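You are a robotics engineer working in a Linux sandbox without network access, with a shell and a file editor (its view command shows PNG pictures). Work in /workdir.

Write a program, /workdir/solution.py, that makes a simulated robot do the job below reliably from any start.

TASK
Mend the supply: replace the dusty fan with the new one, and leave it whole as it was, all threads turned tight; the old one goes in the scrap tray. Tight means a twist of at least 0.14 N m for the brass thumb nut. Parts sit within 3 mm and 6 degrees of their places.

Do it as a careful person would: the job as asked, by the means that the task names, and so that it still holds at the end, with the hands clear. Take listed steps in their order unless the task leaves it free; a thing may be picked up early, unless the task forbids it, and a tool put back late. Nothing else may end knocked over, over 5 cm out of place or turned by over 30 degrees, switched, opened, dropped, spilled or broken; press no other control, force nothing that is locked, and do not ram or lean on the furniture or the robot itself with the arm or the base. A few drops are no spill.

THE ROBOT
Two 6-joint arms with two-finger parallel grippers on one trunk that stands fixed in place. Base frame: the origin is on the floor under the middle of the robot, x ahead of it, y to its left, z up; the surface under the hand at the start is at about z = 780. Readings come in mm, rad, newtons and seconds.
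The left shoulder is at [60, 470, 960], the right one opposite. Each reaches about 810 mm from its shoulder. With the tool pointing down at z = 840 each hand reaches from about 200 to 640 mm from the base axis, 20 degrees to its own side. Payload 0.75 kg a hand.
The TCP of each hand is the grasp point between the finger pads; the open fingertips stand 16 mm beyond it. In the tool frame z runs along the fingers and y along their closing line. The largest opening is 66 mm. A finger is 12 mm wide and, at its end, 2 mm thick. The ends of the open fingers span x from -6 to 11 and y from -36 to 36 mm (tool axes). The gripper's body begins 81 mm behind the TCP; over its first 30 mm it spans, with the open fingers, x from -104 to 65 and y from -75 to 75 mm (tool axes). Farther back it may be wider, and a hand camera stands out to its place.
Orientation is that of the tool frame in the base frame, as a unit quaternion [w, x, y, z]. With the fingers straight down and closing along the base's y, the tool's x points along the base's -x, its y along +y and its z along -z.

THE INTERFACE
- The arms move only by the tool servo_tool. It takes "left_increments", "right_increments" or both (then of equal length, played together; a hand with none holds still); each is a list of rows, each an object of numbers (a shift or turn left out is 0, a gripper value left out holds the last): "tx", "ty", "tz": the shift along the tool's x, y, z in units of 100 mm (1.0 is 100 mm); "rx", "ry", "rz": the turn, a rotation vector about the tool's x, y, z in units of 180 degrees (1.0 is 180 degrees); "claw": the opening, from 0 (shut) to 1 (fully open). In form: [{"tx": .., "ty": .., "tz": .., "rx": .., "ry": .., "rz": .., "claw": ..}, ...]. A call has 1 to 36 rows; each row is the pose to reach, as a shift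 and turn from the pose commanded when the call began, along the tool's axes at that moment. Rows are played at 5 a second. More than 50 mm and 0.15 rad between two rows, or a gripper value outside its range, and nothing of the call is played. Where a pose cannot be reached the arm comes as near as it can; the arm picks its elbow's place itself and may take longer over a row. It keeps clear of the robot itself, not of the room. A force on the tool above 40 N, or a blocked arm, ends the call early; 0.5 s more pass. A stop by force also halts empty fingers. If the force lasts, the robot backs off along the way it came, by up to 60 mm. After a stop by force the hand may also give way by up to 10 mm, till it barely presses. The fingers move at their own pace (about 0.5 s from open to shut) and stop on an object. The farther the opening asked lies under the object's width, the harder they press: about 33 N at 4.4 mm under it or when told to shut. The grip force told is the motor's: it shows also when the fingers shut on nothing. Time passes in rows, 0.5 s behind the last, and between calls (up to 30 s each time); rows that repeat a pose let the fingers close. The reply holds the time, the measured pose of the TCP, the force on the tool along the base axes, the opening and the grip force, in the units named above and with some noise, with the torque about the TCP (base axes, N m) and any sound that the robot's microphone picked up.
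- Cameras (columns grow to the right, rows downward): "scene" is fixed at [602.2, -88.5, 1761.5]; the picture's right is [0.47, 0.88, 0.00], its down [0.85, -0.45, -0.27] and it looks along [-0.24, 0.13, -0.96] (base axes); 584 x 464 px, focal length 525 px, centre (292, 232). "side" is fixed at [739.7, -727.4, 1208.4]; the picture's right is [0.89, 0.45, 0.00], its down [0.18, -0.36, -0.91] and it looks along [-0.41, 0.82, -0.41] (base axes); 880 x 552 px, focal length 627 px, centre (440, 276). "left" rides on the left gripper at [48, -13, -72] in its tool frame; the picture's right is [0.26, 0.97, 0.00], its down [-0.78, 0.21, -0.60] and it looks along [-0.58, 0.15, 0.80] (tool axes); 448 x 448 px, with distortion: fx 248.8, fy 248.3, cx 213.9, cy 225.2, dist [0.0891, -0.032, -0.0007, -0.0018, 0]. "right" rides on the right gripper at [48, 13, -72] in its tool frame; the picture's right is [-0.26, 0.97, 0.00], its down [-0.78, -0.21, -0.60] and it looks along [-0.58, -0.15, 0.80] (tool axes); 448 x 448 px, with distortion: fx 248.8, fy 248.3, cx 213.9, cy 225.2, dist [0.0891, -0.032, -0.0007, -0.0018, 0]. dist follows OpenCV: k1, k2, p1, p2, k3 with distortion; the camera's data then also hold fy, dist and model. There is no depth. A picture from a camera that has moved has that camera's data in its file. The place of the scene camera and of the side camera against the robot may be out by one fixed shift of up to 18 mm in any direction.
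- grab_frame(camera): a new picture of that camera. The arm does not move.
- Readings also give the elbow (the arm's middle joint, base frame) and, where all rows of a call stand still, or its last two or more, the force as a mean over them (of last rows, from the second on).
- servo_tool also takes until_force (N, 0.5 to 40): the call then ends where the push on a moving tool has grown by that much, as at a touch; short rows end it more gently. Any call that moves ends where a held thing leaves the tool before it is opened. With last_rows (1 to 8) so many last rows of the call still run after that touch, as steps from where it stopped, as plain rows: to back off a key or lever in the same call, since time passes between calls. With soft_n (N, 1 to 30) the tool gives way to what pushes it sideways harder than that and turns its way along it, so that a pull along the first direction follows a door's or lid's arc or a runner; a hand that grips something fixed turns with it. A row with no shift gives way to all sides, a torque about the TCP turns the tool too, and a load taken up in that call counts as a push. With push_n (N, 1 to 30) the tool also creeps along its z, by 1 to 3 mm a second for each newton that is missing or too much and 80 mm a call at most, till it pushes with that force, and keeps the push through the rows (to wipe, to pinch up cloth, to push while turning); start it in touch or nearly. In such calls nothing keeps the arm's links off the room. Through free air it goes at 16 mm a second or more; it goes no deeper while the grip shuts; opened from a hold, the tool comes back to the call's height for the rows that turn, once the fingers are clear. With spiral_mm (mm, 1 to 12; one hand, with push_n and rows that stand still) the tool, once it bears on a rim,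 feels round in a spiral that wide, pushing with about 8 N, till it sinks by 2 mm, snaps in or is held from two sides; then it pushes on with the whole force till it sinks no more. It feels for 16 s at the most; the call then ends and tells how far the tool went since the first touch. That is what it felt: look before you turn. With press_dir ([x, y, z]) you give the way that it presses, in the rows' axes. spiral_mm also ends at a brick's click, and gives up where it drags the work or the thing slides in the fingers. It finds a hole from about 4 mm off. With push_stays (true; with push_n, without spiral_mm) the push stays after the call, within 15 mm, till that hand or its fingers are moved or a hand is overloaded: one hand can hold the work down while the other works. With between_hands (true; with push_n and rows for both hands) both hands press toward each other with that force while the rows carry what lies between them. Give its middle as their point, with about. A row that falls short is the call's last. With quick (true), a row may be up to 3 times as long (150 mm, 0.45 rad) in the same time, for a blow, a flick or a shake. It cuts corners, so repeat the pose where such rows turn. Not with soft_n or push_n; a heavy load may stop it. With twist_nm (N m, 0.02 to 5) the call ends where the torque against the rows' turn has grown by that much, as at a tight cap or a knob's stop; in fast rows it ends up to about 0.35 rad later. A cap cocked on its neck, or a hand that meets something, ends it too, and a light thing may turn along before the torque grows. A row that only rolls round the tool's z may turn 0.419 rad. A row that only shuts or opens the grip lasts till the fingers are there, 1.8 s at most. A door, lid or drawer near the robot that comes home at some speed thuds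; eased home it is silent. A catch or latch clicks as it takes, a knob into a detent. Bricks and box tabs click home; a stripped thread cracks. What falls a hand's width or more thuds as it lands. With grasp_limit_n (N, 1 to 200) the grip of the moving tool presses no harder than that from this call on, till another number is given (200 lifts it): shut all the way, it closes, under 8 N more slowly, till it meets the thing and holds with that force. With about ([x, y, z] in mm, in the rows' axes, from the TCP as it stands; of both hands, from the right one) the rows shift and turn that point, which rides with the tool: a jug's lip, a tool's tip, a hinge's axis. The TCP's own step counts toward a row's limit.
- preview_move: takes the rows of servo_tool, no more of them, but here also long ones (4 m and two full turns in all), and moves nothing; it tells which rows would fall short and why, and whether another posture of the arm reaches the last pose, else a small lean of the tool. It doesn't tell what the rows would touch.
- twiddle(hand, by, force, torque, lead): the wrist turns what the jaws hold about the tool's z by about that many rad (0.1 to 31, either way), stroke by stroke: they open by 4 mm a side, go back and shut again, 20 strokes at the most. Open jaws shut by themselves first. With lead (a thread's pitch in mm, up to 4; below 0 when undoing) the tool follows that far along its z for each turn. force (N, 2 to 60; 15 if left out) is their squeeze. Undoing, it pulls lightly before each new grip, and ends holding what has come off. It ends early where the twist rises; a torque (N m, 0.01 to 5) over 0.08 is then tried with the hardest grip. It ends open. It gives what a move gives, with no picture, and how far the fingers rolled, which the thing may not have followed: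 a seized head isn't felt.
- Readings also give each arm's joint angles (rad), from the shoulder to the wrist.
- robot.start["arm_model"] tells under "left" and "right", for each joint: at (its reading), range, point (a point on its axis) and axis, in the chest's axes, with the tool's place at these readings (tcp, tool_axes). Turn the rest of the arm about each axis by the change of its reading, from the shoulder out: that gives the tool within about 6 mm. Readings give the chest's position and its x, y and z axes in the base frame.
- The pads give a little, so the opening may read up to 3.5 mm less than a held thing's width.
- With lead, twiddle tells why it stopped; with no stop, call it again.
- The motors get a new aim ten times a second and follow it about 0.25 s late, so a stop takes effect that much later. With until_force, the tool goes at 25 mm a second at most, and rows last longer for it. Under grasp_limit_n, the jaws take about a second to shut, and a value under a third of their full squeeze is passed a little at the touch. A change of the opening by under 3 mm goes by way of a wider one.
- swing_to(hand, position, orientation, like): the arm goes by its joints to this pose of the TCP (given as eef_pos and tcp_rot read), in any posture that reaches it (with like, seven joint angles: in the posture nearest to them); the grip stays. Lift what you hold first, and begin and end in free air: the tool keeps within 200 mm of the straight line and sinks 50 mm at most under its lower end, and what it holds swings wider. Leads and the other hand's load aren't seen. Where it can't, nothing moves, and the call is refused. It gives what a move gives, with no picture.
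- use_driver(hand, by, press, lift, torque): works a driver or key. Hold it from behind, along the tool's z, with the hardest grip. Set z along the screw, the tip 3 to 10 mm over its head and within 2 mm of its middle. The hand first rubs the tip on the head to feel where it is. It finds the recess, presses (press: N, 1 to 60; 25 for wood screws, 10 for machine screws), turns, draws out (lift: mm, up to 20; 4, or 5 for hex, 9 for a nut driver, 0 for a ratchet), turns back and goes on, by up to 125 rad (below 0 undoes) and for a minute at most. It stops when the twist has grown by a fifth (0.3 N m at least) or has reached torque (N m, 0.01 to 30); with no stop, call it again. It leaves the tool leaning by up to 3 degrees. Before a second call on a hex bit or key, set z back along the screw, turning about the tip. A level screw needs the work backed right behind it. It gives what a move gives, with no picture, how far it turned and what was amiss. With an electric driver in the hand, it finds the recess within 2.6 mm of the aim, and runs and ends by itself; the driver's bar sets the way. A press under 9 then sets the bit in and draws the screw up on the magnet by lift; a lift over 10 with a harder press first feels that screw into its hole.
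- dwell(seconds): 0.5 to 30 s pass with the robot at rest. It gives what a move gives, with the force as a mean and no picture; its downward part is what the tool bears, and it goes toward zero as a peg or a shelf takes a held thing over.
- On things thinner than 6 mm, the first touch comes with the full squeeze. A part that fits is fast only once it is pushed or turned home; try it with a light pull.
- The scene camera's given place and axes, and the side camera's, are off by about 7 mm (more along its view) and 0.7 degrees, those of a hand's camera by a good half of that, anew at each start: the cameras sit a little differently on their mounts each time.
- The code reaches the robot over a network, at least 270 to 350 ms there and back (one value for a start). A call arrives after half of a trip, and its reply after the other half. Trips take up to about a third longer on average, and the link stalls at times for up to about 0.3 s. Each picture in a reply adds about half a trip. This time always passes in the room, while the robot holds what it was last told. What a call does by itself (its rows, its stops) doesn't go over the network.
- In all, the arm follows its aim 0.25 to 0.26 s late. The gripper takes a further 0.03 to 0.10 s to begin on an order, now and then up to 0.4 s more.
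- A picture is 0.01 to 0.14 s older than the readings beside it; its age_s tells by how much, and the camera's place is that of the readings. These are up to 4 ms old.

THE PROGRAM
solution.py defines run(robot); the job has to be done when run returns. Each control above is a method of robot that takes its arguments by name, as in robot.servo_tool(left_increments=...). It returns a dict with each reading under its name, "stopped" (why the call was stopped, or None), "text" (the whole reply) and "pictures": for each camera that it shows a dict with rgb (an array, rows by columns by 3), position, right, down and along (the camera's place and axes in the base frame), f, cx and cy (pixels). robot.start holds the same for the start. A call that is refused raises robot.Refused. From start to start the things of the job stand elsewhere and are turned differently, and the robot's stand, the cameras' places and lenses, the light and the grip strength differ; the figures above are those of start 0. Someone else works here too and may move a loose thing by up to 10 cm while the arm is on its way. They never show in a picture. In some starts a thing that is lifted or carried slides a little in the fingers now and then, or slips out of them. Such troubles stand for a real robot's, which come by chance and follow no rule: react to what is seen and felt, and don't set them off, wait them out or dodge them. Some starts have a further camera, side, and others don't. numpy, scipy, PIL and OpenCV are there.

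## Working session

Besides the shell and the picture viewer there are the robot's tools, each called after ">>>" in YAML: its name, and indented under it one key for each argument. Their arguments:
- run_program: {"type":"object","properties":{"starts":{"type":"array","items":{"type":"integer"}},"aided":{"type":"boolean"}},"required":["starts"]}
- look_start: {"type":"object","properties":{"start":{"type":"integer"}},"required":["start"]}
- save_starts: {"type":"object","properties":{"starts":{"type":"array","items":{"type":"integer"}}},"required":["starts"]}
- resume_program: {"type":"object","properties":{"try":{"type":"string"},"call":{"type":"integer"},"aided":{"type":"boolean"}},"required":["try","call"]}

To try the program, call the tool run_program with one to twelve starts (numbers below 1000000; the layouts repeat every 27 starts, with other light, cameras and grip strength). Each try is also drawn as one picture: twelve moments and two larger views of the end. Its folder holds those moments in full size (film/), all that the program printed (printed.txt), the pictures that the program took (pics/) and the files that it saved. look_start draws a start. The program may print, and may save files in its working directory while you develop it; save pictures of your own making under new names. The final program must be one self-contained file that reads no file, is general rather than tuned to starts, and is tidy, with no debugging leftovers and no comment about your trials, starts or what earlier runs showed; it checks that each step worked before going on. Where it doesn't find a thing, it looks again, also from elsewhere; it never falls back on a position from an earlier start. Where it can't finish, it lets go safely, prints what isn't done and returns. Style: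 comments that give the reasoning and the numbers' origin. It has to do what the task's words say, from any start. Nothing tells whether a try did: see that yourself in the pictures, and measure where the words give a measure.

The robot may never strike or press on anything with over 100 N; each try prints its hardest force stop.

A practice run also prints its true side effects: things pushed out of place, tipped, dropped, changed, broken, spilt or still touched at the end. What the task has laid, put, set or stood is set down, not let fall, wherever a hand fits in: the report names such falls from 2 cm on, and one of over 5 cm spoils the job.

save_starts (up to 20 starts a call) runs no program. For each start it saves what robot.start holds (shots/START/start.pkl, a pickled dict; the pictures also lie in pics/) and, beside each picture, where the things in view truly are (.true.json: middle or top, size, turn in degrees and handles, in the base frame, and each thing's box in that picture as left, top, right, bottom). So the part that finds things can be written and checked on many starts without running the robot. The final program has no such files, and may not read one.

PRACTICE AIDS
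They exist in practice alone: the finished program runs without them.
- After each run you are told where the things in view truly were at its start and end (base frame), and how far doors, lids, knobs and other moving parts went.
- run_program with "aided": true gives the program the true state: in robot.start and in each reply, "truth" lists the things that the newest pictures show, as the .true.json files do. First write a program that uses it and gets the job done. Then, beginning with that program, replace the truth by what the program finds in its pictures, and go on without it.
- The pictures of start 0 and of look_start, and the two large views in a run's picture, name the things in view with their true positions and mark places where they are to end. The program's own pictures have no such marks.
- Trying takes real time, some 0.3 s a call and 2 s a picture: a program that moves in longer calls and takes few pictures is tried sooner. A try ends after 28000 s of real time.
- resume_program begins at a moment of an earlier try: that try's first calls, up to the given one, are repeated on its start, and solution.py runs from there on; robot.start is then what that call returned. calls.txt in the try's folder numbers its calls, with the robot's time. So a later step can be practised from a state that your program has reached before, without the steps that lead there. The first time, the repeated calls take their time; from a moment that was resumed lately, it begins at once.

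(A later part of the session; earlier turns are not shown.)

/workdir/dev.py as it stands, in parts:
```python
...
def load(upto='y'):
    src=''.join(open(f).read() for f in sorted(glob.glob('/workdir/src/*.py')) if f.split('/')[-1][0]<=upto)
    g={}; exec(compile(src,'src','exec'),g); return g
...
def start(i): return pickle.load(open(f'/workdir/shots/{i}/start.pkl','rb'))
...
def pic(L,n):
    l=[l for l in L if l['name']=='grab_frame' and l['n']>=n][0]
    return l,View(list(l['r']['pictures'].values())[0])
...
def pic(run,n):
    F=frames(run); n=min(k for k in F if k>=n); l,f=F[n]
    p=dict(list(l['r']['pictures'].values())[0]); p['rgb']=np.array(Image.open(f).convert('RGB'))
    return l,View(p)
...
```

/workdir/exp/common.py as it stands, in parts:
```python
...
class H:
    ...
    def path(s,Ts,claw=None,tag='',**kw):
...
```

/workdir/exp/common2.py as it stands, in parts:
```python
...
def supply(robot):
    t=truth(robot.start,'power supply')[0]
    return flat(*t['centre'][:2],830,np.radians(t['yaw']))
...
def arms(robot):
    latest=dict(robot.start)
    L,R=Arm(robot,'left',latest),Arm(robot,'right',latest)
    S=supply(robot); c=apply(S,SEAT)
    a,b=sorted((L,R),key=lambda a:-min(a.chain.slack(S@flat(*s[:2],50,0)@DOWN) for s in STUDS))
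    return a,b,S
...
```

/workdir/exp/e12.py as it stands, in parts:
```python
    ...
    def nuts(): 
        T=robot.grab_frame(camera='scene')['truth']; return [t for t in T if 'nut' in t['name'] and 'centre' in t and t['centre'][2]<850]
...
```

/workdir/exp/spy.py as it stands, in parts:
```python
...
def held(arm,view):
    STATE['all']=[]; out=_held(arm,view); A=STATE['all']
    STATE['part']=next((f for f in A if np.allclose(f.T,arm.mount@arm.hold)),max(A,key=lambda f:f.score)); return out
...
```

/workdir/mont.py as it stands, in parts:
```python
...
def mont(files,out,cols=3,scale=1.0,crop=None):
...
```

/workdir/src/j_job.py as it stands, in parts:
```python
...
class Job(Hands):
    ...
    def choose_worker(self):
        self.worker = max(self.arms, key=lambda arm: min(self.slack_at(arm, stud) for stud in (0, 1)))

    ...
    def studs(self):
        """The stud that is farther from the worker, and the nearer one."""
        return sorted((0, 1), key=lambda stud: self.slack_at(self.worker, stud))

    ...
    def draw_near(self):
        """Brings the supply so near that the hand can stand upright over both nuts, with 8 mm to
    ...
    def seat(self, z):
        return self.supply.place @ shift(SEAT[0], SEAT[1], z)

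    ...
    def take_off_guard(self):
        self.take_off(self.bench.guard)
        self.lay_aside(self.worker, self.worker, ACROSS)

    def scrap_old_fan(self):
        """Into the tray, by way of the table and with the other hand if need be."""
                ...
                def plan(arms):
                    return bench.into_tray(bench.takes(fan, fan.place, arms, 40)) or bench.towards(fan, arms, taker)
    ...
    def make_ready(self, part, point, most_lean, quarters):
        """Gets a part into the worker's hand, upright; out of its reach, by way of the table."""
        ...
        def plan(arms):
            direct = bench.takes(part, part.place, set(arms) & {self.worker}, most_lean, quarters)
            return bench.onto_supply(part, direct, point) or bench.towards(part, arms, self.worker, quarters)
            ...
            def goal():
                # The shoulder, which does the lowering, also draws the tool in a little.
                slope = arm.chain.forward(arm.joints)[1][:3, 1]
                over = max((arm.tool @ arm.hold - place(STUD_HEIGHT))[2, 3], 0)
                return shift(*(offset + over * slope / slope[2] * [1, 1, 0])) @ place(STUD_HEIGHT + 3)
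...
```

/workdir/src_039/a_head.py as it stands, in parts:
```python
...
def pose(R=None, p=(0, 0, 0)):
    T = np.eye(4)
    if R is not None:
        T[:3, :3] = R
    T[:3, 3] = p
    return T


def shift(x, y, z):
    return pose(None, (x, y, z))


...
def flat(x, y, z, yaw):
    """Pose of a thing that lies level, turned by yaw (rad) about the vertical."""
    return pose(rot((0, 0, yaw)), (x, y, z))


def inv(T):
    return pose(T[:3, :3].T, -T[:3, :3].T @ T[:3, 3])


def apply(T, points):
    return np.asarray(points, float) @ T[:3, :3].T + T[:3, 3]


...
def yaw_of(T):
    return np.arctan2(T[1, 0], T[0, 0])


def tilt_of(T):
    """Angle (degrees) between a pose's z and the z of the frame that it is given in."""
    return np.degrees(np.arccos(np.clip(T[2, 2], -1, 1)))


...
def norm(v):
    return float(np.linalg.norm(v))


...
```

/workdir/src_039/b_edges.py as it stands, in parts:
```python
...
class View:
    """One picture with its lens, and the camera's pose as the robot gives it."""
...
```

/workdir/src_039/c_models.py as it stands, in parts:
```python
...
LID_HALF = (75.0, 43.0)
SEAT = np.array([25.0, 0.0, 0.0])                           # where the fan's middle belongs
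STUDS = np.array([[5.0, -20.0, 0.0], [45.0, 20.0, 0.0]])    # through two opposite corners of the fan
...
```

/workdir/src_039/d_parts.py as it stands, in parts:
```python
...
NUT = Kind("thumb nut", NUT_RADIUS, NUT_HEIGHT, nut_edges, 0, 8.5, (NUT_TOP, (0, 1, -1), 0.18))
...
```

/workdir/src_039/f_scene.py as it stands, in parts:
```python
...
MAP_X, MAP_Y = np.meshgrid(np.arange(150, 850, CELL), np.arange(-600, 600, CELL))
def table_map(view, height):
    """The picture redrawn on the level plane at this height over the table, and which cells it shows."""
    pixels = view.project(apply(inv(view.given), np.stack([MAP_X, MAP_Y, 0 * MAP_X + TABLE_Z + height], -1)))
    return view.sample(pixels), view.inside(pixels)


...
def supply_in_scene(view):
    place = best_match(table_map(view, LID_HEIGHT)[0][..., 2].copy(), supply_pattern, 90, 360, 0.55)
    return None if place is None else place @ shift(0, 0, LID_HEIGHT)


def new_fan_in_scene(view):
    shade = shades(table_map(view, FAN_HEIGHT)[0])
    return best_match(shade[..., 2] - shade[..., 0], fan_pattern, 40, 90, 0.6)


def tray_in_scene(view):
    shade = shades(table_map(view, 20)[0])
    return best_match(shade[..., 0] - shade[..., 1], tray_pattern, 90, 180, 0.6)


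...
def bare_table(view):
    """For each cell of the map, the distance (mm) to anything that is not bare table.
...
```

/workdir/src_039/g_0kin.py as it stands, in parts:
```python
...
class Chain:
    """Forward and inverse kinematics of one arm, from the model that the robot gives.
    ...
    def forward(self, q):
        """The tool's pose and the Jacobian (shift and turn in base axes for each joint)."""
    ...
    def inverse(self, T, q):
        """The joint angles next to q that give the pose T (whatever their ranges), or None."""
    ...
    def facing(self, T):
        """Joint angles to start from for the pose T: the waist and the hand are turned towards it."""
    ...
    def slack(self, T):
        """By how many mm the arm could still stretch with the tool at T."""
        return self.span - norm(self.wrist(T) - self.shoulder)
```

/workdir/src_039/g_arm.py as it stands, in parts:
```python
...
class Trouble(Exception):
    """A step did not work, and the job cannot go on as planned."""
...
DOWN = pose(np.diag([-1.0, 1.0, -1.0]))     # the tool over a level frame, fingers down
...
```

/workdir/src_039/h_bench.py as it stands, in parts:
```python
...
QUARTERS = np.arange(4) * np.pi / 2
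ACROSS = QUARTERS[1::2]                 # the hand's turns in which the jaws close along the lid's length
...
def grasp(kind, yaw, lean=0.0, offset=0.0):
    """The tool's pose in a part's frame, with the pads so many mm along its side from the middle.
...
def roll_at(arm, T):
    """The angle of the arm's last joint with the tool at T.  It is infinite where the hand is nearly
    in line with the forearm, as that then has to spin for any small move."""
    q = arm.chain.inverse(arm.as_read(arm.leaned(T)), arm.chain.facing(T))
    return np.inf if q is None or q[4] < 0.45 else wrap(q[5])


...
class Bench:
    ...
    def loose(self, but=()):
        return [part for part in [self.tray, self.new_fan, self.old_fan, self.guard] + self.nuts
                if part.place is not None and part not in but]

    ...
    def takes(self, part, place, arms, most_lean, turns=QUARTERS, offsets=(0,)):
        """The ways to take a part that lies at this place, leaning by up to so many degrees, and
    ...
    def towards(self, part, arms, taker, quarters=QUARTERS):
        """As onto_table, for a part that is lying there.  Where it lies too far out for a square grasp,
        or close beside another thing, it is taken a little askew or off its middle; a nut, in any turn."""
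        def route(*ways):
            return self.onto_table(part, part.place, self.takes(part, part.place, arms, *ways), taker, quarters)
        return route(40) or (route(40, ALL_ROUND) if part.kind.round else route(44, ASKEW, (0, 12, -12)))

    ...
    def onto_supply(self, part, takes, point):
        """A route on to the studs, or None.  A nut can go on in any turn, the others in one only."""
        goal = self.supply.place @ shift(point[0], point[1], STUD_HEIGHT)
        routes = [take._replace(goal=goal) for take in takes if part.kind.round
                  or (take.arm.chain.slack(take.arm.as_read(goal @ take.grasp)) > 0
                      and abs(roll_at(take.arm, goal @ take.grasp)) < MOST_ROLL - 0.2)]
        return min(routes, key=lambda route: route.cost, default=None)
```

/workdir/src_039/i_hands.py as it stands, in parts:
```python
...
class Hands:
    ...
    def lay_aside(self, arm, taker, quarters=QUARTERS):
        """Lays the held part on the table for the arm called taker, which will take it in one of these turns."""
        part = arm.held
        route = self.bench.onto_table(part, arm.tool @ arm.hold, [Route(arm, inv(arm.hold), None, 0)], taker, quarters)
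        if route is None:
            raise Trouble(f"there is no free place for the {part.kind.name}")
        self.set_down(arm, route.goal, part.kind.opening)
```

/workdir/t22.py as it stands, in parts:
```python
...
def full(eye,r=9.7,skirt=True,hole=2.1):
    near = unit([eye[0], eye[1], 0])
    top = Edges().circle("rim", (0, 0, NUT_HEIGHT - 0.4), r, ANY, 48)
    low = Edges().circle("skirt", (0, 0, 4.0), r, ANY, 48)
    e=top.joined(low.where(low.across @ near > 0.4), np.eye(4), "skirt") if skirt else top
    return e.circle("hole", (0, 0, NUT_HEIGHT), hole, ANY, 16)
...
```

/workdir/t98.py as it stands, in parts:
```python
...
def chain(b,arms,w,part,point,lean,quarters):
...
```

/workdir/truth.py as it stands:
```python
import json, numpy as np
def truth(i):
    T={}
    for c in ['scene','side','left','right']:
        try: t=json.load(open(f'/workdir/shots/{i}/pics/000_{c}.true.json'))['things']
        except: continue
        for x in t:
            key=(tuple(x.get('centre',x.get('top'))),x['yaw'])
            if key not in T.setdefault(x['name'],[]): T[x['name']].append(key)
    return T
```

View /workdir/runs/042_start253/film.png

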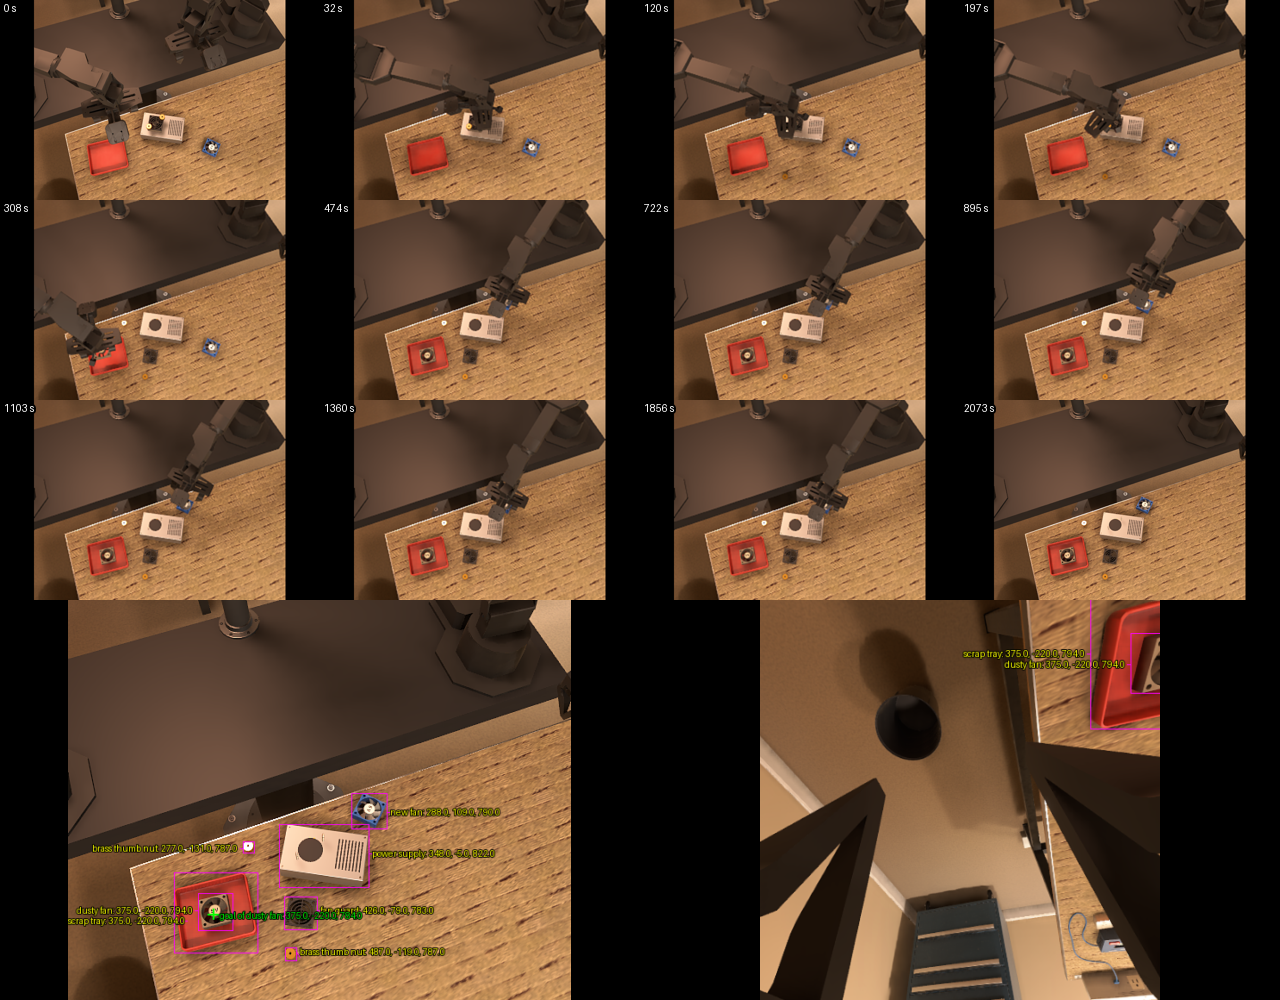

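>>> save_starts:
  starts: [253]

```text
shots/253: start.pkl, pics/000_scene.true.json, pics/000_right.true.json, pics/000_left.true.json, pics/000_side.true.json
```

```bash
cd /workdir && cat src/f_scene.py src/g_0kin.py; head -12 runs/042_start253/trace.txt | cut -c1-170; grep -E 'set_down|part (thumb|guard|scrap)' runs/042_start253/trace.txt | head -20 | cut -c1-150; ls t*.py | tr '\n' ' '; grep -l onto_table t*.py exp/*.py
```

```text
# ---------------------------------------------------------------------------------------------
# The overview from the scene camera: good to about 25 mm, enough to aim a hand camera
# ---------------------------------------------------------------------------------------------

CELL = 2.5      # mm; about a pixel of the scene camera.  The map spans what the arms can reach.
MAP_X, MAP_Y = np.meshgrid(np.arange(150, 850, CELL), np.arange(-600, 600, CELL))


def table_map(view, height):
    """The picture redrawn on the level plane at this height over the table, and which cells it shows."""
    pixels = view.project(apply(inv(view.given), np.stack([MAP_X, MAP_Y, 0 * MAP_X + TABLE_Z + height], -1)))
    return view.sample(pixels), view.inside(pixels)


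def within(x, y, half_x, half_y):
    return (np.abs(x) < half_x) & (np.abs(y) < half_y)


def supply_pattern(x, y):
    """In blue light the grey lid is bright, its slots less so, the wood dim and the fan dark."""
    return np.select([within(x - SEAT[0], y, 26, 26), within(x + 45, y, 22, 28), within(x, y, *LID_HALF)],
                     [0.25, 0.75, 1.0], 0.45)


def fan_pattern(x, y):
    """The new fan's frame is blue, its blades and hub only half as much so."""
    return within(x, y, HALF, HALF) * np.where(np.hypot(x, y) > 21, 1.0, 0.5)


def tray_pattern(x, y):
    return within(x, y, *TRAY_HALF) * 1.0


def best_match(image, pattern, half, period, least):
    """Where a pattern shows most strongly with a correlation of at least this much, or None.

    The pattern reaches half (mm) from its middle and repeats after period (degrees).  Faint things
    in the wood can correlate as well as the real one, so the contrast counts too."""
    count = int(half / CELL)
    x, y = np.meshgrid(*[np.arange(-count, count + 1) * CELL] * 2)
    best = (0, None)
    for yaw in np.radians(np.arange(0, period, 4)):
        c, s = np.cos(yaw), np.sin(yaw)
        template = cv2.GaussianBlur(pattern(c * x + s * y, c * y - s * x).astype(np.float32), (0, 0), 0.7)
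        likeness = cv2.matchTemplate(image, template, cv2.TM_CCOEFF_NORMED)
        strength = cv2.matchTemplate(image, template, cv2.TM_CCOEFF) * (likeness > least) * likeness ** 4
        row, column = np.array(np.unravel_index(strength.argmax(), strength.shape)) + count
        if strength.max() > best[0]:
            best = (strength.max(), flat(MAP_X[row, column], MAP_Y[row, column], TABLE_Z, yaw))
    return best[1]


def supply_in_scene(view):
    place = best_match(table_map(view, LID_HEIGHT)[0][..., 2].copy(), supply_pattern, 90, 360, 0.55)
    return None if place is None else place @ shift(0, 0, LID_HEIGHT)


def new_fan_in_scene(view):
    shade = shades(table_map(view, FAN_HEIGHT)[0])
    return best_match(shade[..., 2] - shade[..., 0], fan_pattern, 40, 90, 0.6)


def tray_in_scene(view):
    shade = shades(table_map(view, 20)[0])
    return best_match(shade[..., 0] - shade[..., 1], tray_pattern, 90, 180, 0.6)


def best_stretch(votes):
    """The run of cells whose votes add up to the most, less the 4 by which the grain is blurred."""
    total = np.concatenate([[0], np.cumsum(votes)])
    end = (total - np.minimum.accumulate(total)).argmax()
    return slice(total[:end + 1].argmin() + 4, end - 4)


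def bare_table(view):
    """For each cell of the map, the distance (mm) to anything that is not bare table.

    The middle of the map is mostly table, and gives its colour and grain.  The floor has nearly the
    wood's colour, but under half of its grain.  The table stands square to the robot."""
    rgb, seen = table_map(view, 0)
    light = np.log(rgb.sum(2) + 0.05)
    grain = np.abs(cv2.GaussianBlur(light, (0, 0), 0.7) - cv2.GaussianBlur(light, (0, 0), 2))
    grain = cv2.medianBlur(np.clip(grain * 2000, 0, 255).astype(np.uint8), 11)
    shade = cv2.GaussianBlur(shades(rgb), (0, 0), 1.5)
    middle = seen & within(MAP_X - 500, MAP_Y, 130, 280)
    brown = seen & (np.linalg.norm(shade - np.median(shade[middle], 0), axis=2) < 0.06)
    votes = seen * ((brown & (grain > 0.5 * np.median(grain[middle & brown]))) - 0.5)
    columns = best_stretch(votes.sum(0))
    rows = best_stretch(votes[:, columns].sum(1))
    bare = np.zeros(brown.shape, np.uint8)
    bare[rows, columns] = brown[rows, columns]
    return cv2.distanceTransform(np.pad(cv2.medianBlur(bare, 5), 1), cv2.DIST_L2, 5)[1:-1, 1:-1] * CELL

# ---------------------------------------------------------------------------------------------
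# The arm's kinematics
# ---------------------------------------------------------------------------------------------

class Chain:
    """Forward and inverse kinematics of one arm, from the model that the robot gives.

    The six joints are the waist, the shoulder, the elbow, the forearm's roll, the wrist's pitch and
    the hand's roll; the model's seventh has no axis."""

    def __init__(self, model, chest):
        self.used = [i for i, axis in enumerate(model["axis"]) if norm(axis) > 0.5]
        self.at = np.array(model["at"])[self.used]
        self.range = np.array(model["range"])[self.used]
        self.points = apply(chest, np.array(model["point"])[self.used])
        self.axes = unit(np.array(model["axis"])[self.used] @ chest[:3, :3].T)
        u, _, vt = np.linalg.svd(np.array(model["tool_axes"]).T)
        self.tool = chest @ pose(u @ vt, model["tcp"])
        self.shoulder = self.points[1]
        self.span = norm(self.points[2] - self.points[1]) + norm(self.points[4] - self.points[2])
        upper, fore = self.points[2] - self.points[1], self.points[4] - self.points[2]
        self.straight = self.at[2] - np.arccos(unit(upper) @ unit(fore))    # the elbow's reading then
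        self.hand_length = norm(self.tool[:3, 3] - self.points[4])

    def forward(self, q):
        """The tool's pose and the Jacobian (shift and turn in base axes for each joint)."""
        T, points, axes = np.eye(4), [], []
        for angle, point, axis in zip(q - self.at, self.points, self.axes):
            points.append(apply(T, point))
            axes.append(T[:3, :3] @ axis)
            R = rot(axis * angle)
            T = T @ pose(R, point - R @ point)
        T = T @ self.tool
        return T, np.hstack([np.cross(axes, T[:3, 3] - points), axes]).T

    def inverse(self, T, q):
        """The joint angles next to q that give the pose T (whatever their ranges), or None."""
        q = np.array(q, float)
        for _ in range(40):
            now, jacobian = self.forward(q)
            error = difference(T, now)
            if norm(error[:3]) < 0.005 and norm(error[3:]) < 2e-5:
                return q
            step = np.linalg.lstsq(jacobian, error, rcond=None)[0]
            q += step * min(1, 0.3 / np.abs(step).max())        # a longer step may end in another posture
        return None

    def facing(self, T):
        """Joint angles to start from for the pose T: the waist and the hand are turned towards it."""
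        def bearing(v):
            return np.arctan2(v[1], v[0])
        q = self.at.copy()
        turn = wrap(bearing(self.wrist(T) - self.shoulder) - bearing(self.wrist(self.tool) - self.shoulder))
        q[0] += turn * self.axes[0, 2]
        q[5] += wrap(yaw_of(T) - yaw_of(self.tool) - turn) * self.axes[5, 2]
        return q

    def wrist(self, T):
        return T[:3, 3] - self.hand_length * T[:3, 2]

    def slack(self, T):
        """By how many mm the arm could still stretch with the tool at T."""
        return self.span - norm(self.wrist(T) - self.shoulder)

   0    0.0  survey 
   6    4.2    visit_supply  R 66.0
   7   12.2      move r [334. -15. 922.] miss [-3.1  1.2  2.9  0.2  0.2  0.1] slack 51 lead [-33  -2]
   8   12.2      lid 0.98 tcp [ 17.  -13.3  94.7] tilt 1.8 at [350.  -4.] -115 err [-0.2  1.2 -1.1]
   8   12.2  take_off_nut  0.0
   8   12.2    draw_near 
   8   12.2    round_nut  0.0 2.8
   9   15.3      move r [330.  -0. 920.] miss [-0.3 -0.7 -0.3 -0.2  0.   0.1] slack 38 lead [-33  -2]
  10   17.4      rolled 2.80 gap 31.9 M [-0.05  0.18  0.01]
  11   17.4      lid 0.98 tcp [  4.8 -19.9  91.9] tilt 0.5 at [350.  -4.] -115 err [-0.2  1.2 -1.2]
  12   20.0      move r [330.  -0. 901.] miss [ 1.2 -0.7 -1.7  0.1 -0.2  0. ] slack 42 lead [-35  -5]
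  13   20.0      lid 0.97 tcp [  5.1 -19.1  68.9] tilt 0.2 at [351.  -4.] -115 err [-0.6  1.1 -1.2]
  39   88.2      set_down  R [ 490.1 -119.3  780. ] 32.0
  51  112.5        part thumb nut 0.92 at [ 488.  -120.7  780. ] -94 tilt 0 tcp [-3.1  0.5 63. ] err [-0.4  0.9 -1. ] []
  89  197.3      set_down  R [ 280.1 -129.3  780. ] 32.0
 100  217.2        part thumb nut 0.95 at [ 279.4 -132.5  780. ] -144 tilt 0 tcp [-2.5 -1.4 61.8] err [-1.   0.8 -1.1] []
 119  245.4    set_down  R [430.1 -79.3 780. ] 66.0
 130  265.7      part guard 0.98 at [426.9 -80.5 780. ] -114 tilt 0 tcp [-0.3  2.1 55.8] err [-0.4  1.  -1.5] []
 152  301.7        part scrap tray 1.00 at [ 376.3 -221.2  780. ] 88 tilt 0 tcp [  0.4   3.6 118.3] err [-0.1  0.8 -1.2] []
 156  307.5        part scrap tray 1.00 at [ 376.8 -220.8  780. ] 88 tilt 0 tcp [ -0.8   1.7 118.8] err [ 0.   0.8 -1.3] []
 156  307.5      set_down  R [ 376.8 -220.8  784. ] 59.0
 171  333.4        part scrap tray 0.99 at [ 377.8 -221.2  780. ] 89 tilt 0 tcp [ -0.2   2.3 117.8] err [-0.2  0.3 -1.7] []
 191  370.8        set_down  L [290.1 110.7 780. ] 66.0
 220  420.8        set_down  L [290.1 110.7 780. ] 66.0
 248  467.4        set_down  L [290.1 110.7 780. ] 66.0
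 276  514.6        set_down  L [290.1 110.7 780. ] 66.0
 302  559.5        set_down  L [290.1 110.7 780. ] 66.0
 332  621.8        set_down  L [290.1 110.7 780. ] 66.0
 360  670.0        set_down  L [290.1 110.7 780. ] 66.0
 386  715.4        set_down  L [290.1 110.7 780. ] 66.0
 412  760.3        set_down  L [290.1 110.7 780. ] 66.0
 440  808.2        set_down  L [290.1 110.7 780. ] 66.0
t1.py t10.py t100.py t101.py t102.py t103.py t104.py t105.py t106.py t107.py t108.py t109.py t11.py t110.py t111.py t112.py t113.py t114.py t115.py t116.py t117.py t118.py t119.py t12.py t120.py t13.py t14.py t15.py t16.py t17.py t18.py t19.py t2.py t20.py t21.py t22.py t23.py t24.py t25.py t26.py t27.py t28.py t29.py t3.py t30.py t31.py t32.py t33.py t34.py t4.py t40.py t41.py t42.py t43.py t44.py t45.py t46.py t46b.py t47.py t48.py t49.py t5.py t50.py t51.py t52.py t53.py t54.py t55.py t56.py t57.py t58.py t59.py t6.py t60.py t61.py t62.py t63.py t64.py t65.py t66.py t67.py t68.py t69.py t7.py t70.py t71.py t72.py t73.py t74.py t75.py t8.py t80.py t81.py t82.py t83.py t84.py t85.py t86.py t87.py t88.py t89.py t9.py t90.py t91.py t93.py t94.py t95.py t96.py t97.py t98.py t99.py tab.py truth.py t27.py
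exp/e12.py
```

```bash
cd /workdir && cat > t121.py <<'EOF'
from dev import *
import time
S=start(253)
class R: start=S
J=Job(R()); b=J.bench; J.worker=J.arms[1]
l,v=pic('042_start253',5); print(list(l['r']['pictures']))
b.bare=bare_table(v); sighted=supply_in_scene(v)
J.supply.place=flat(350,-4,830,np.radians(-115)); b.offset[:2]=(J.supply.place-sighted)[:2,3]; print(b.offset)
J.supply.parts=[]; J.supply.nuts={}
b.tray.place=flat(377.8,-221.2,780,np.radians(89)); b.old_fan.place=flat(377,-221,784,np.radians(89))
b.guard.place=flat(426.9,-80.5,780,np.radians(-114)); b.nuts[0].place=flat(488,-120.7,780,0); b.nuts[1].place=flat(279.4,-132.5,780,0)
fan=b.new_fan; fan.place=flat(288.8,112.3,780,np.radians(-47))
J.arms[1].tilt=np.radians([.3,-1.7,0]); J.arms[0].tilt=np.radians([.6,-.2,0])
w=J.worker
print('far slack',w.chain.slack(fan.place@shift(0,0,60)@DOWN))
for t in b.takes(fan,fan.place,[w],40,ACROSS): print('take',round(t.cost,1),round(tilt_of(t.grasp@DOWN)),round(np.degrees(yaw_of(t.grasp))), b.onto_supply(fan,[t],SEAT) is not None)
print('quarters')
for t in b.takes(fan,fan.place,[w],40,QUARTERS): print('take',round(t.cost,1),round(tilt_of(t.grasp@DOWN)),round(np.degrees(yaw_of(t.grasp))))
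r=b.towards(fan,J.arms,w,ACROSS); print(r.arm.side,r.goal[:3,3],np.degrees(yaw_of(r.goal)),r.cost,tilt_of(r.grasp@DOWN))
# picture
im=cv2.cvtColor((255*table_map(v,0)[0]).astype('u1'),cv2.COLOR_RGB2BGR)
free=b.bare>45; P=np.column_stack([MAP_X[free],MAP_Y[free],np.full(free.sum(),780.)])+b.offset
room=np.minimum(b.room(P,[fan]),b.bare[free]+10)-25
ok=np.zeros(free.shape,bool); ok[free]=room>28
for a,c in zip(J.arms,((255,0,0),(0,0,255))):
    W=np.stack([MAP_X+b.offset[0],MAP_Y+b.offset[1],0*MAP_X+780+a.chain.hand_length+60],-1)
    s=a.chain.span-np.linalg.norm(W-a.chain.shoulder,axis=2)
    im[np.abs(s-20)<1.5]=c; im[np.abs(s+100)<1.5]=c
im[ok]=im[ok]*0.5+np.array([0,120,0])
cv2.imwrite('v/m.png',cv2.resize(im[60:420],None,fx=2.5,fy=2.5))
EOF
python3 t121.py
```

```text
['scene']
[10.  1.  0.]
far slack -24.975840415174503
take 40.7 40 -90 True
take 36.5 36 -90 True
take 33.2 32 -90 True
take 31.8 28 -90 True
take 30.7 24 -90 True
take 29.9 20 -90 True
take 33.4 16 -90 True
take 34.9 16 90 True
take 32.3 20 90 True
take 33.1 24 90 True
take 34.2 28 90 True
take 35.4 32 90 True
take 38.6 36 90 True
take 42.5 40 90 True
quarters
take 40.7 40 -90
take 36.5 36 -90
take 33.2 32 -90
take 31.8 28 -90
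take 30.7 24 -90
take 29.9 20 -90
take 33.4 16 -90
take 34.9 16 90
take 32.3 20 90
take 33.1 24 90
take 34.2 28 90
take 35.4 32 90
take 38.6 36 90
take 42.5 40 90
left [290. 111. 780.] -47.0 74.99173999677551 0.0
```

View /workdir/v/m.png

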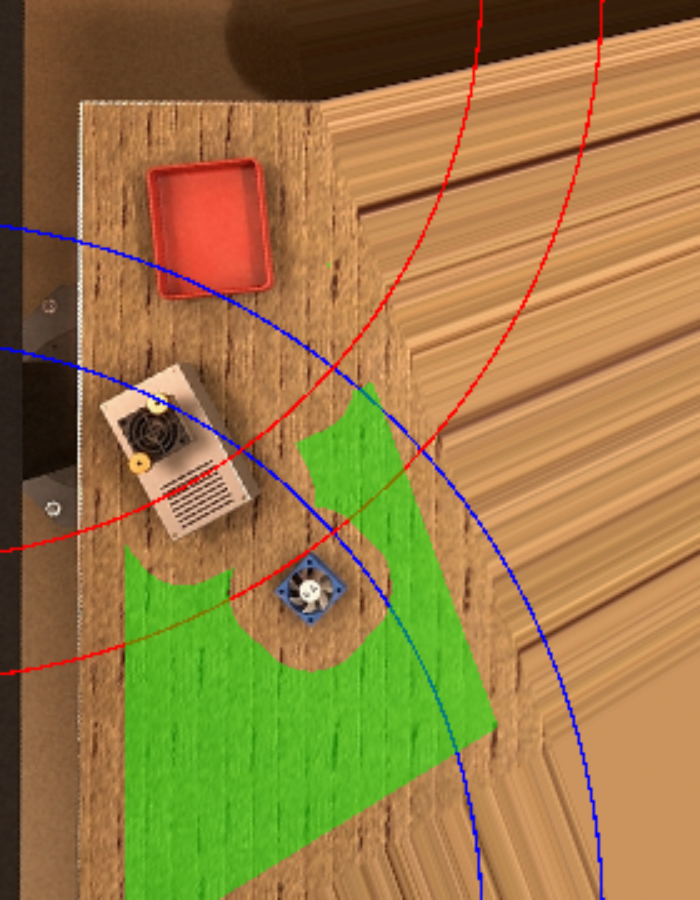

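```bash
cd /workdir && ls shots | wc -l; ls -d runs/0*_start* | wc -l; ls runs/*/pics/*_scene.png | grep -v 000_scene | cut -d/ -f2 | sort -u | wc -l; python3 - <<'EOF'
from dev import *
import os
for i in sorted(map(int,os.listdir('shots')))[::8]:
    S=start(i); c=Chain(S['arm_model']['right'],pose(np.array(S['chest axes']).T,S['chest position'])); print(i,S['chest position'],c.shoulder,round(c.span,1),round(c.hand_length,1))
EOF
cat t27.py | head -60; df -h /workdir | tail -1
```

```text
82
276
256
0 [-0.1, 0.0, 960.2] [  59.81 -470.01  960.2 ] 605.9 199.7
8 [-0.1, -0.0, 960.1] [  59.81 -470.01  960.1 ] 605.9 199.7
16 [-0.2, -0.1, 959.8] [  59.71 -470.11  959.8 ] 605.9 199.7
24 [0.1, -0.1, 960.3] [  60.1 -470.1  960.3] 605.8 199.7
32 [-0.1, -0.0, 959.9] [  59.9 -470.   959.9] 605.9 199.8
40 [-0.2, 0.1, 960.1] [  59.71 -469.91  960.1 ] 605.9 199.7
48 [-0.0, -0.2, 959.9] [  60.  -470.2  959.9] 605.9 199.7
57 [0.0, 0.0, 959.9] [  60.  -470.   959.9] 605.8 199.7
88 [-0.0, -0.0, 960.1] [  60.  -470.   960.1] 605.9 199.8
96 [0.2, 0.0, 960.0] [  60.11 -470.01  960.  ] 605.7 199.7
169 [0.1, -0.1, 959.9] [  60.01 -470.11  959.9 ] 605.9 199.7
# offline: route planning on all layouts
from dev import *
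import time,sys
ACROSS=QUARTERS[1::2]
ims=[]
for i in map(int,sys.argv[1:]) if sys.argv[1:] else range(27):
    s=start(i); t=truth(i); t0=time.time()
    P=lambda n,z: flat(*t[n][0][0][:2],z,np.radians(t[n][0][1]))
    if 'scrap tray' not in t or 'new fan' not in t: t=truth(i+27) if i<13 else t
    latest=dict(s); arms=[Arm(None,x,latest) for x in('left','right')]
    v=View(s['pictures']['scene'])
    b=Bench(P('power supply',830),P('scrap tray',780) if 'scrap tray' in t else tray_in_scene(v),P('new fan',780) if 'new fan' in t else new_fan_in_scene(v),bare_table(v)); S=b.supply
    free=(MAP_X<480)&(np.abs(MAP_Y)<300)&(MAP_X>MAP_X[b.bare>0].min()); b.bare=np.maximum(b.bare,free*np.minimum(MAP_X-MAP_X[b.bare>0].min(),MAP_Y+300))
    sc=supply_in_scene(v); b.offset[:2]=(S.place[:3,3]-sc[:3,3])[:2]
    def slack(a): return min(a.chain.slack(S.at(p,58)) for p in STUDS)
    w=max(arms,key=slack); out=[f'{i} {w.side} {slack(w):.0f}']
    if slack(w)<18:
        d=unit((w.chain.shoulder-S.place[:3,3])*[1,1,0])*min(26-slack(w),40); S.place=shift(*d)@S.place
    def say(tag,r): 
        out.append(f"{tag}:{'NONE' if r is None else r.arm.side[0]+str(round(np.degrees(np.arcsin(np.hypot(*r.grasp[:2,2])))))+'>'+str(r.goal[:2,3].round().astype(int).tolist())}")
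    def held(part): return [Route(w,grasp(part.kind,np.pi/2),None,0)]
    for k,(part,src) in enumerate([(b.nuts[0],S.place@shift(*STUDS[0][:2],31)),(b.nuts[1],S.place@shift(*STUDS[1][:2],31)),(b.guard,S.place@shift(25,0,20))]):
        S.nuts.pop(k,None)
        r=b.onto_table(part,src,held(part),w,QUARTERS if part.kind.round else ACROSS)
        say(part.kind.name[-3:],r)
        if r: part.place=r.goal
    S.parts=[]; src=S.place@shift(25,0,0); taker=max(arms,key=lambda a:a.chain.slack(b.tray.place@DOWN)); o=b.old_fan
    r=b.into_tray(held(o))
    if r: say('TRAY',r)
    else:
        r=b.onto_table(o,src,held(o),taker); say('old',r)
        for k in range(4):
            if not r: break
            o.place=r.goal
            r=b.into_tray(b.takes(o,o.place,arms,40))
            if r: say('TRAY',r); break
            r=b.onto_table(o,o.place,b.takes(o,o.place,arms,36),taker); say('old',r)
    o.place=None; S.parts=[]; n=b.new_fan
    for k in range(5):
        r=b.onto_supply(n,b.takes(n,n.place,[w],8,ACROSS),SEAT)
        if r: say('SEAT',r); break
        r=b.onto_table(n,n.place,b.takes(n,n.place,arms,36),w,ACROSS); say('new',r); out.append('' if r else str(n.place[:2,3])+str(np.degrees(yaw_of(n.place))))
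        if not r: break
        n.place=r.goal
    n.place=None; S.parts=[NEW_FAN]
    out.append(str([b.onto_supply(b.guard,b.takes(b.guard,b.guard.place,[w],8,ACROSS),SEAT) is not None]+[b.onto_supply(n,b.takes(n,n.place,[w],0),STUDS[0]) is not None for n in b.nuts]))
    print(' '.join(out),round(time.time()-t0,1))
    if sys.argv[1:]:
        n.place=P('new fan',780); S.parts=[]
        print('supply',S.place[:2,3],np.degrees(yaw_of(S.place)),'fan',n.place[:2,3],np.degrees(yaw_of(n.place)),'tray',b.tray.place[:2,3])
        for a in arms:
            for yaw in QUARTERS:
                row=[]
                for lean in range(-48,49,4):
                    T=n.place@grasp(NEW_FAN,yaw,lean); sl=[a.chain.slack(shift(0,0,z)@T) for z in (0,45)]
                    if min(sl)>0: row.append(f"{lean}:s{min(sl):.0f},r{b.room(apply(T,hand_points(a.side,66)),[n]).min():.0f},z{apply(T,hand_points(a.side,None))[:,2].min()-780:.0f},q{roll_at(a,T):.1f}")
                print(a.side,round(np.degrees(yaw)),*row[:7])
        im=np.clip(b.bare*4,0,255).astype('u1'); cv2.imwrite(f'v/bare{i}.png',np.hstack([cv2.cvtColor(im,8),(255*table_map(v,0)[0][...,::-1]).astype('u1')]).transpose(1,0,2)[::-1,::-1])
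/dev/vda        252G   17G   65G  21% /
```

```bash
cd /workdir && cat > t122.py <<'EOF'
# cache: bare map and scene places for every start that has a clear scene picture
from dev import *
from multiprocessing import Pool
import re
def one(item):
    s,f=item
    d=json.load(open(f[:-4]+'.json')); d['rgb']=np.array(Image.open(f).convert('RGB')); v=View(d)
    return s,dict(bare=bare_table(v).astype('f2'),supply=supply_in_scene(v),tray=tray_in_scene(v),fan=new_fan_in_scene(v),file=f)
if __name__=='__main__':
    items={}
    for d in sorted(glob.glob('runs/0*_start*')):
        m=re.match(r'runs/(\d+)_start(\d+)$',d)
        fs=sorted(f for f in glob.glob(d+'/pics/*_scene.png') if '000_scene' not in f)
        if m and fs and int(m[1])>=14 and int(os.path.basename(fs[0])[:3])<3: items[int(m[2])]=fs[0]
    print(len(items))
    with Pool(2) as p: R=dict(p.map(one,items.items()))
    pickle.dump(R,open('layouts.pkl','wb'))
    print(sum(all(r[k] is not None for k in('supply','tray','fan')) for r in R.values()))
EOF
ls runs/042_start253/pics | head -8; time python3 t122.py
```

```text
000_left.json
000_left.png
000_right.json
000_right.png
000_scene.json
000_scene.png
000_side.json
000_side.png
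0
0
real	0m0.526s
user	0m0.663s
sys	0m0.051s
```

```bash
cd /workdir && ls runs/042_start253/pics | grep scene; ls runs/020*/pics | grep scene | head -4; sed -i 's/\[:3\])<3/[:3])<8/' t122.py; time python3 t122.py
```

```text
000_scene.json
000_scene.png
003_scene.json
003_scene.png
004_scene.json
004_scene.png
005_scene.json
005_scene.png
006_scene.json
006_scene.png
000_scene.json
000_scene.png
003_scene.json
003_scene.png
195
195
real	2m28.412s
user	4m21.329s
sys	0m1.347s
```

```bash
cd /workdir && cat > t123.py <<'EOF'
# offline: the planner alone over all cached layouts
from dev import *
from multiprocessing import Pool
import sys,time
LAY=pickle.load(open('layouts.pkl','rb')); S0=start(253)
class R: start=S0
class FArm(Arm):
    at=np.eye(4)
    tool=property(lambda s:s.at)
class Sim(Job):
    def __init__(s,lay,rng):
        Job.__init__(s,R()); s.out=[]; s.worst=0; s.moves=0; s.lean=0
        for a in s.arms: a.__class__=FArm; a.tilt=np.radians(np.r_[rng.normal(0,2,2),0]) if rng else np.zeros(3)
        b=s.bench; b.bare=lay['bare'].astype('f4')
        if rng: b.offset[:2]=rng.normal(0,12,2)
        O=shift(*b.offset); s.supply.place=O@lay['supply']; b.tray.place=O@lay['tray']; b.new_fan.place=O@lay['fan']
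        if rng: b.new_fan.place=b.new_fan.place@flat(0,0,0,QUARTERS[rng.integers(4)])
        s.rng=rng; s.choose_worker()
    def slide(s,goal): s.supply.place=goal
    def fetch(s,part,plan):
        r=plan(s.arms)
        if r is None: raise Trouble(f'no hand can get at the {part.kind.name}')
        r.arm.held,r.arm.hold,r.arm.at=part,inv(r.grasp),part.place@r.grasp; part.place=None; s.route=r
        s.out.append(f'{r.arm.side[0]}{tilt_of(r.grasp@DOWN):.0f}'); return r
    def set_down(s,arm,goal,gap):
        arm.held.place=goal; s.out.append(f'{arm.held.kind.name[:3]}>{goal[0,3]:.0f},{goal[1,3]:.0f}'); arm.held=None; s.moves+=1
    def find(s,*a): pass
    def hold(s,part,place,G):
        a=s.worker; a.held,a.hold,a.at=part,inv(G),place@G
    def take_off(s,part):
        floor=s.supply.height-part.kind.height
        G=min((grasp(part.kind,y) for y in ACROSS),key=lambda G:abs(roll_at(s.worker,s.seat(floor)@G)))
        s.supply.parts.pop(); s.hold(part,s.seat(43),G)
    def go(s):
        b,w=s.bench,s.worker
        for stud in s.studs():
            s.draw_near(); del s.supply.nuts[stud]
            T=s.supply.at(STUDS[stud],60); q=w.chain.inverse(T,w.chain.facing(T)); q[5]=-2.8*w.roll_sign; T=w.chain.forward(q)[0]
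            s.hold(b.nuts[stud],flat(*T[:2,3],870,np.arctan2(-T[0,1],T[1,1])),grasp(NUT,0)); s.lay_aside(w,w)
        s.take_off_guard(); s.scrap_old_fan()
        for part in (b.new_fan,b.guard):
            s.make_ready(part,SEAT,8,ACROSS); s.lean=max(s.lean,tilt_of(s.route.grasp@DOWN)); s.supply.parts.append(part.kind); s.route.arm.held=None
        for stud in s.studs()[::-1]: s.make_ready(b.nuts[stud],STUDS[stud],0,QUARTERS); w.held=None; s.supply.nuts[stud]=27
def one(key):
    i,seed=key; t=time.time()
    s=Sim(LAY[i],np.random.default_rng(seed*1000+i) if seed else None); err=None
    try: s.go()
    except Trouble as e: err=str(e)
    return key,err,s.moves,round(s.lean),round(time.time()-t,1),s.worker.side[0],' '.join(s.out)
if __name__=='__main__':
    keys=[(i,seed) for seed in map(int,sys.argv[1].split(',')) for i in (map(int,sys.argv[2:]) if sys.argv[2:] else LAY)]
    with Pool(2) as p: res=p.map(one,keys,1)
    for r in res:
        if r[1] or r[2]>7 or r[3]>8 or sys.argv[2:]: print(*r)
    print(len(res),'failed',sum(bool(r[1]) for r in res),'moves',np.bincount([r[2] for r in res]),'time',np.percentile([r[4] for r in res],[50,95,100]))
EOF
time python3 t123.py 0,1 253 251; time timeout 500 python3 t123.py 1
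```

```text
(253, 0) there is no free place for the guard 2 0 0.0 r thu>490,-120 thu>430,-70
(251, 0) None 5 0 0.4 r thu>380,-170 thu>400,-340 gua>610,-350 dus>502,-258 l4 new>400,-10 r0 r0 r0 r0
(253, 1) there is no free place for the guard 2 0 0.1 r thu>492,-122 thu>432,-72
(251, 1) None 5 0 0.4 r thu>378,-160 thu>398,-330 gua>608,-340 dus>501,-247 l4 new>398,0 r0 r0 r0 r0
4 failed 2 moves [0 0 2 0 0 2] time [0.25 0.4  0.4 ]
(143, 1) the new fan cannot be brought to the supply 9 0 3.5 r thu>373,-159 thu>383,-309 gua>373,-239 dus>491,-226 l0 new>373,21 l0 new>373,21 l0 new>373,21 l0 new>373,21 l0 new>373,21
(172, 1) the new fan cannot be brought to the supply 9 0 2.2 r thu>495,-125 thu>555,-225 gua>545,-315 dus>390,-240 l0 new>305,65 l0 new>305,65 l0 new>305,65 l0 new>305,65 l0 new>305,65
(181, 1) the old fan cannot be brought to the tray 8 0 1.5 r thu>542,-211 thu>402,-211 gua>472,-271 dus>582,-311 r0 dus>582,-311 r0 dus>582,-311 r0 dus>582,-311 r0 dus>582,-311
(226, 1) the new fan cannot be brought to the supply 9 0 1.4 r thu>454,-89 thu>504,-139 gua>494,-289 dus>382,-214 l0 new>294,111 l0 new>294,111 l0 new>294,111 l0 new>294,111 l0 new>294,111
(228, 1) the new fan cannot be brought to the supply 10 0 4.4 l thu>362,153 thu>422,213 gua>542,213 dus>322,3 r0 dus>432,-255 r0 new>322,3 r0 new>322,3 r0 new>322,3 r0 new>322,3 r0 new>322,3
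(253, 1) there is no free place for the guard 2 0 0.0 r thu>492,-122 thu>432,-72
195 failed 6 moves [ 0  0  1  0  0 91 77 21  1  3  1] time [0.6 2.4 4.4]
real	0m1.196s
user	0m1.598s
sys	0m0.138s

real	1m24.035s
user	2m44.221s
sys	0m0.323s
```

```bash
cd /workdir && cat > t124.py <<'EOF'
from t123 import *
def drawcase(i,seed):
    s=Sim(LAY[i],np.random.default_rng(seed*1000+i) if seed else None); err=''
    try: s.go()
    except Trouble as e: err=str(e)
    f=LAY[i]['file']; d=json.load(open(f[:-4]+'.json')); d['rgb']=np.array(Image.open(f).convert('RGB')); v=View(d)
    b=s.bench; rgb,seen=table_map(v,0); im=cv2.cvtColor((255*rgb*seen[...,None]).astype('u1'),cv2.COLOR_RGB2BGR)
    im[b.bare>0]=im[b.bare>0]*0.7+np.array([0,70,0]); im[b.bare>45]=im[b.bare>45]*0.7+np.array([0,70,0])
    for a,c in zip(s.arms,((255,0,0),(0,0,255))):
        W=np.stack([MAP_X+b.offset[0],MAP_Y+b.offset[1],0*MAP_X+780+a.chain.hand_length+60],-1)
        sl=a.chain.span-np.linalg.norm(W-a.chain.shoulder,axis=2)
        im[np.abs(sl-20)<1.2]=c; im[np.abs(sl+80)<0.8]=c
    im=cv2.resize(im,None,fx=2,fy=2)
    for T,half in [(p.place,p.kind.half) for p in b.loose()]+[(s.supply.place,LID_HALF)]:
        P=apply(T,[(x*half[0],y*half[1],0) for x,y in((-1,-1),(1,-1),(1,1),(-1,1))])-b.offset
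        cv2.polylines(im,[np.column_stack([(P[:,0]-150)/1.25,(P[:,1]+600)/1.25]).round().astype('i4')],True,(0,255,255))
    im=im[100:860,40:460].copy(); cv2.putText(im,f'{i},{seed} {s.worker.side} {err[:34]}',(3,14),0,.45,(255,255,255)); return im
if __name__=='__main__':
    mont.mont([drawcase(*map(int,a.split(','))) for a in sys.argv[1:]],'v/m.png',3,1)
EOF
python3 t124.py 143,1 172,1 181,1 226,1 228,1 253,1
```

```text
(no output)
```

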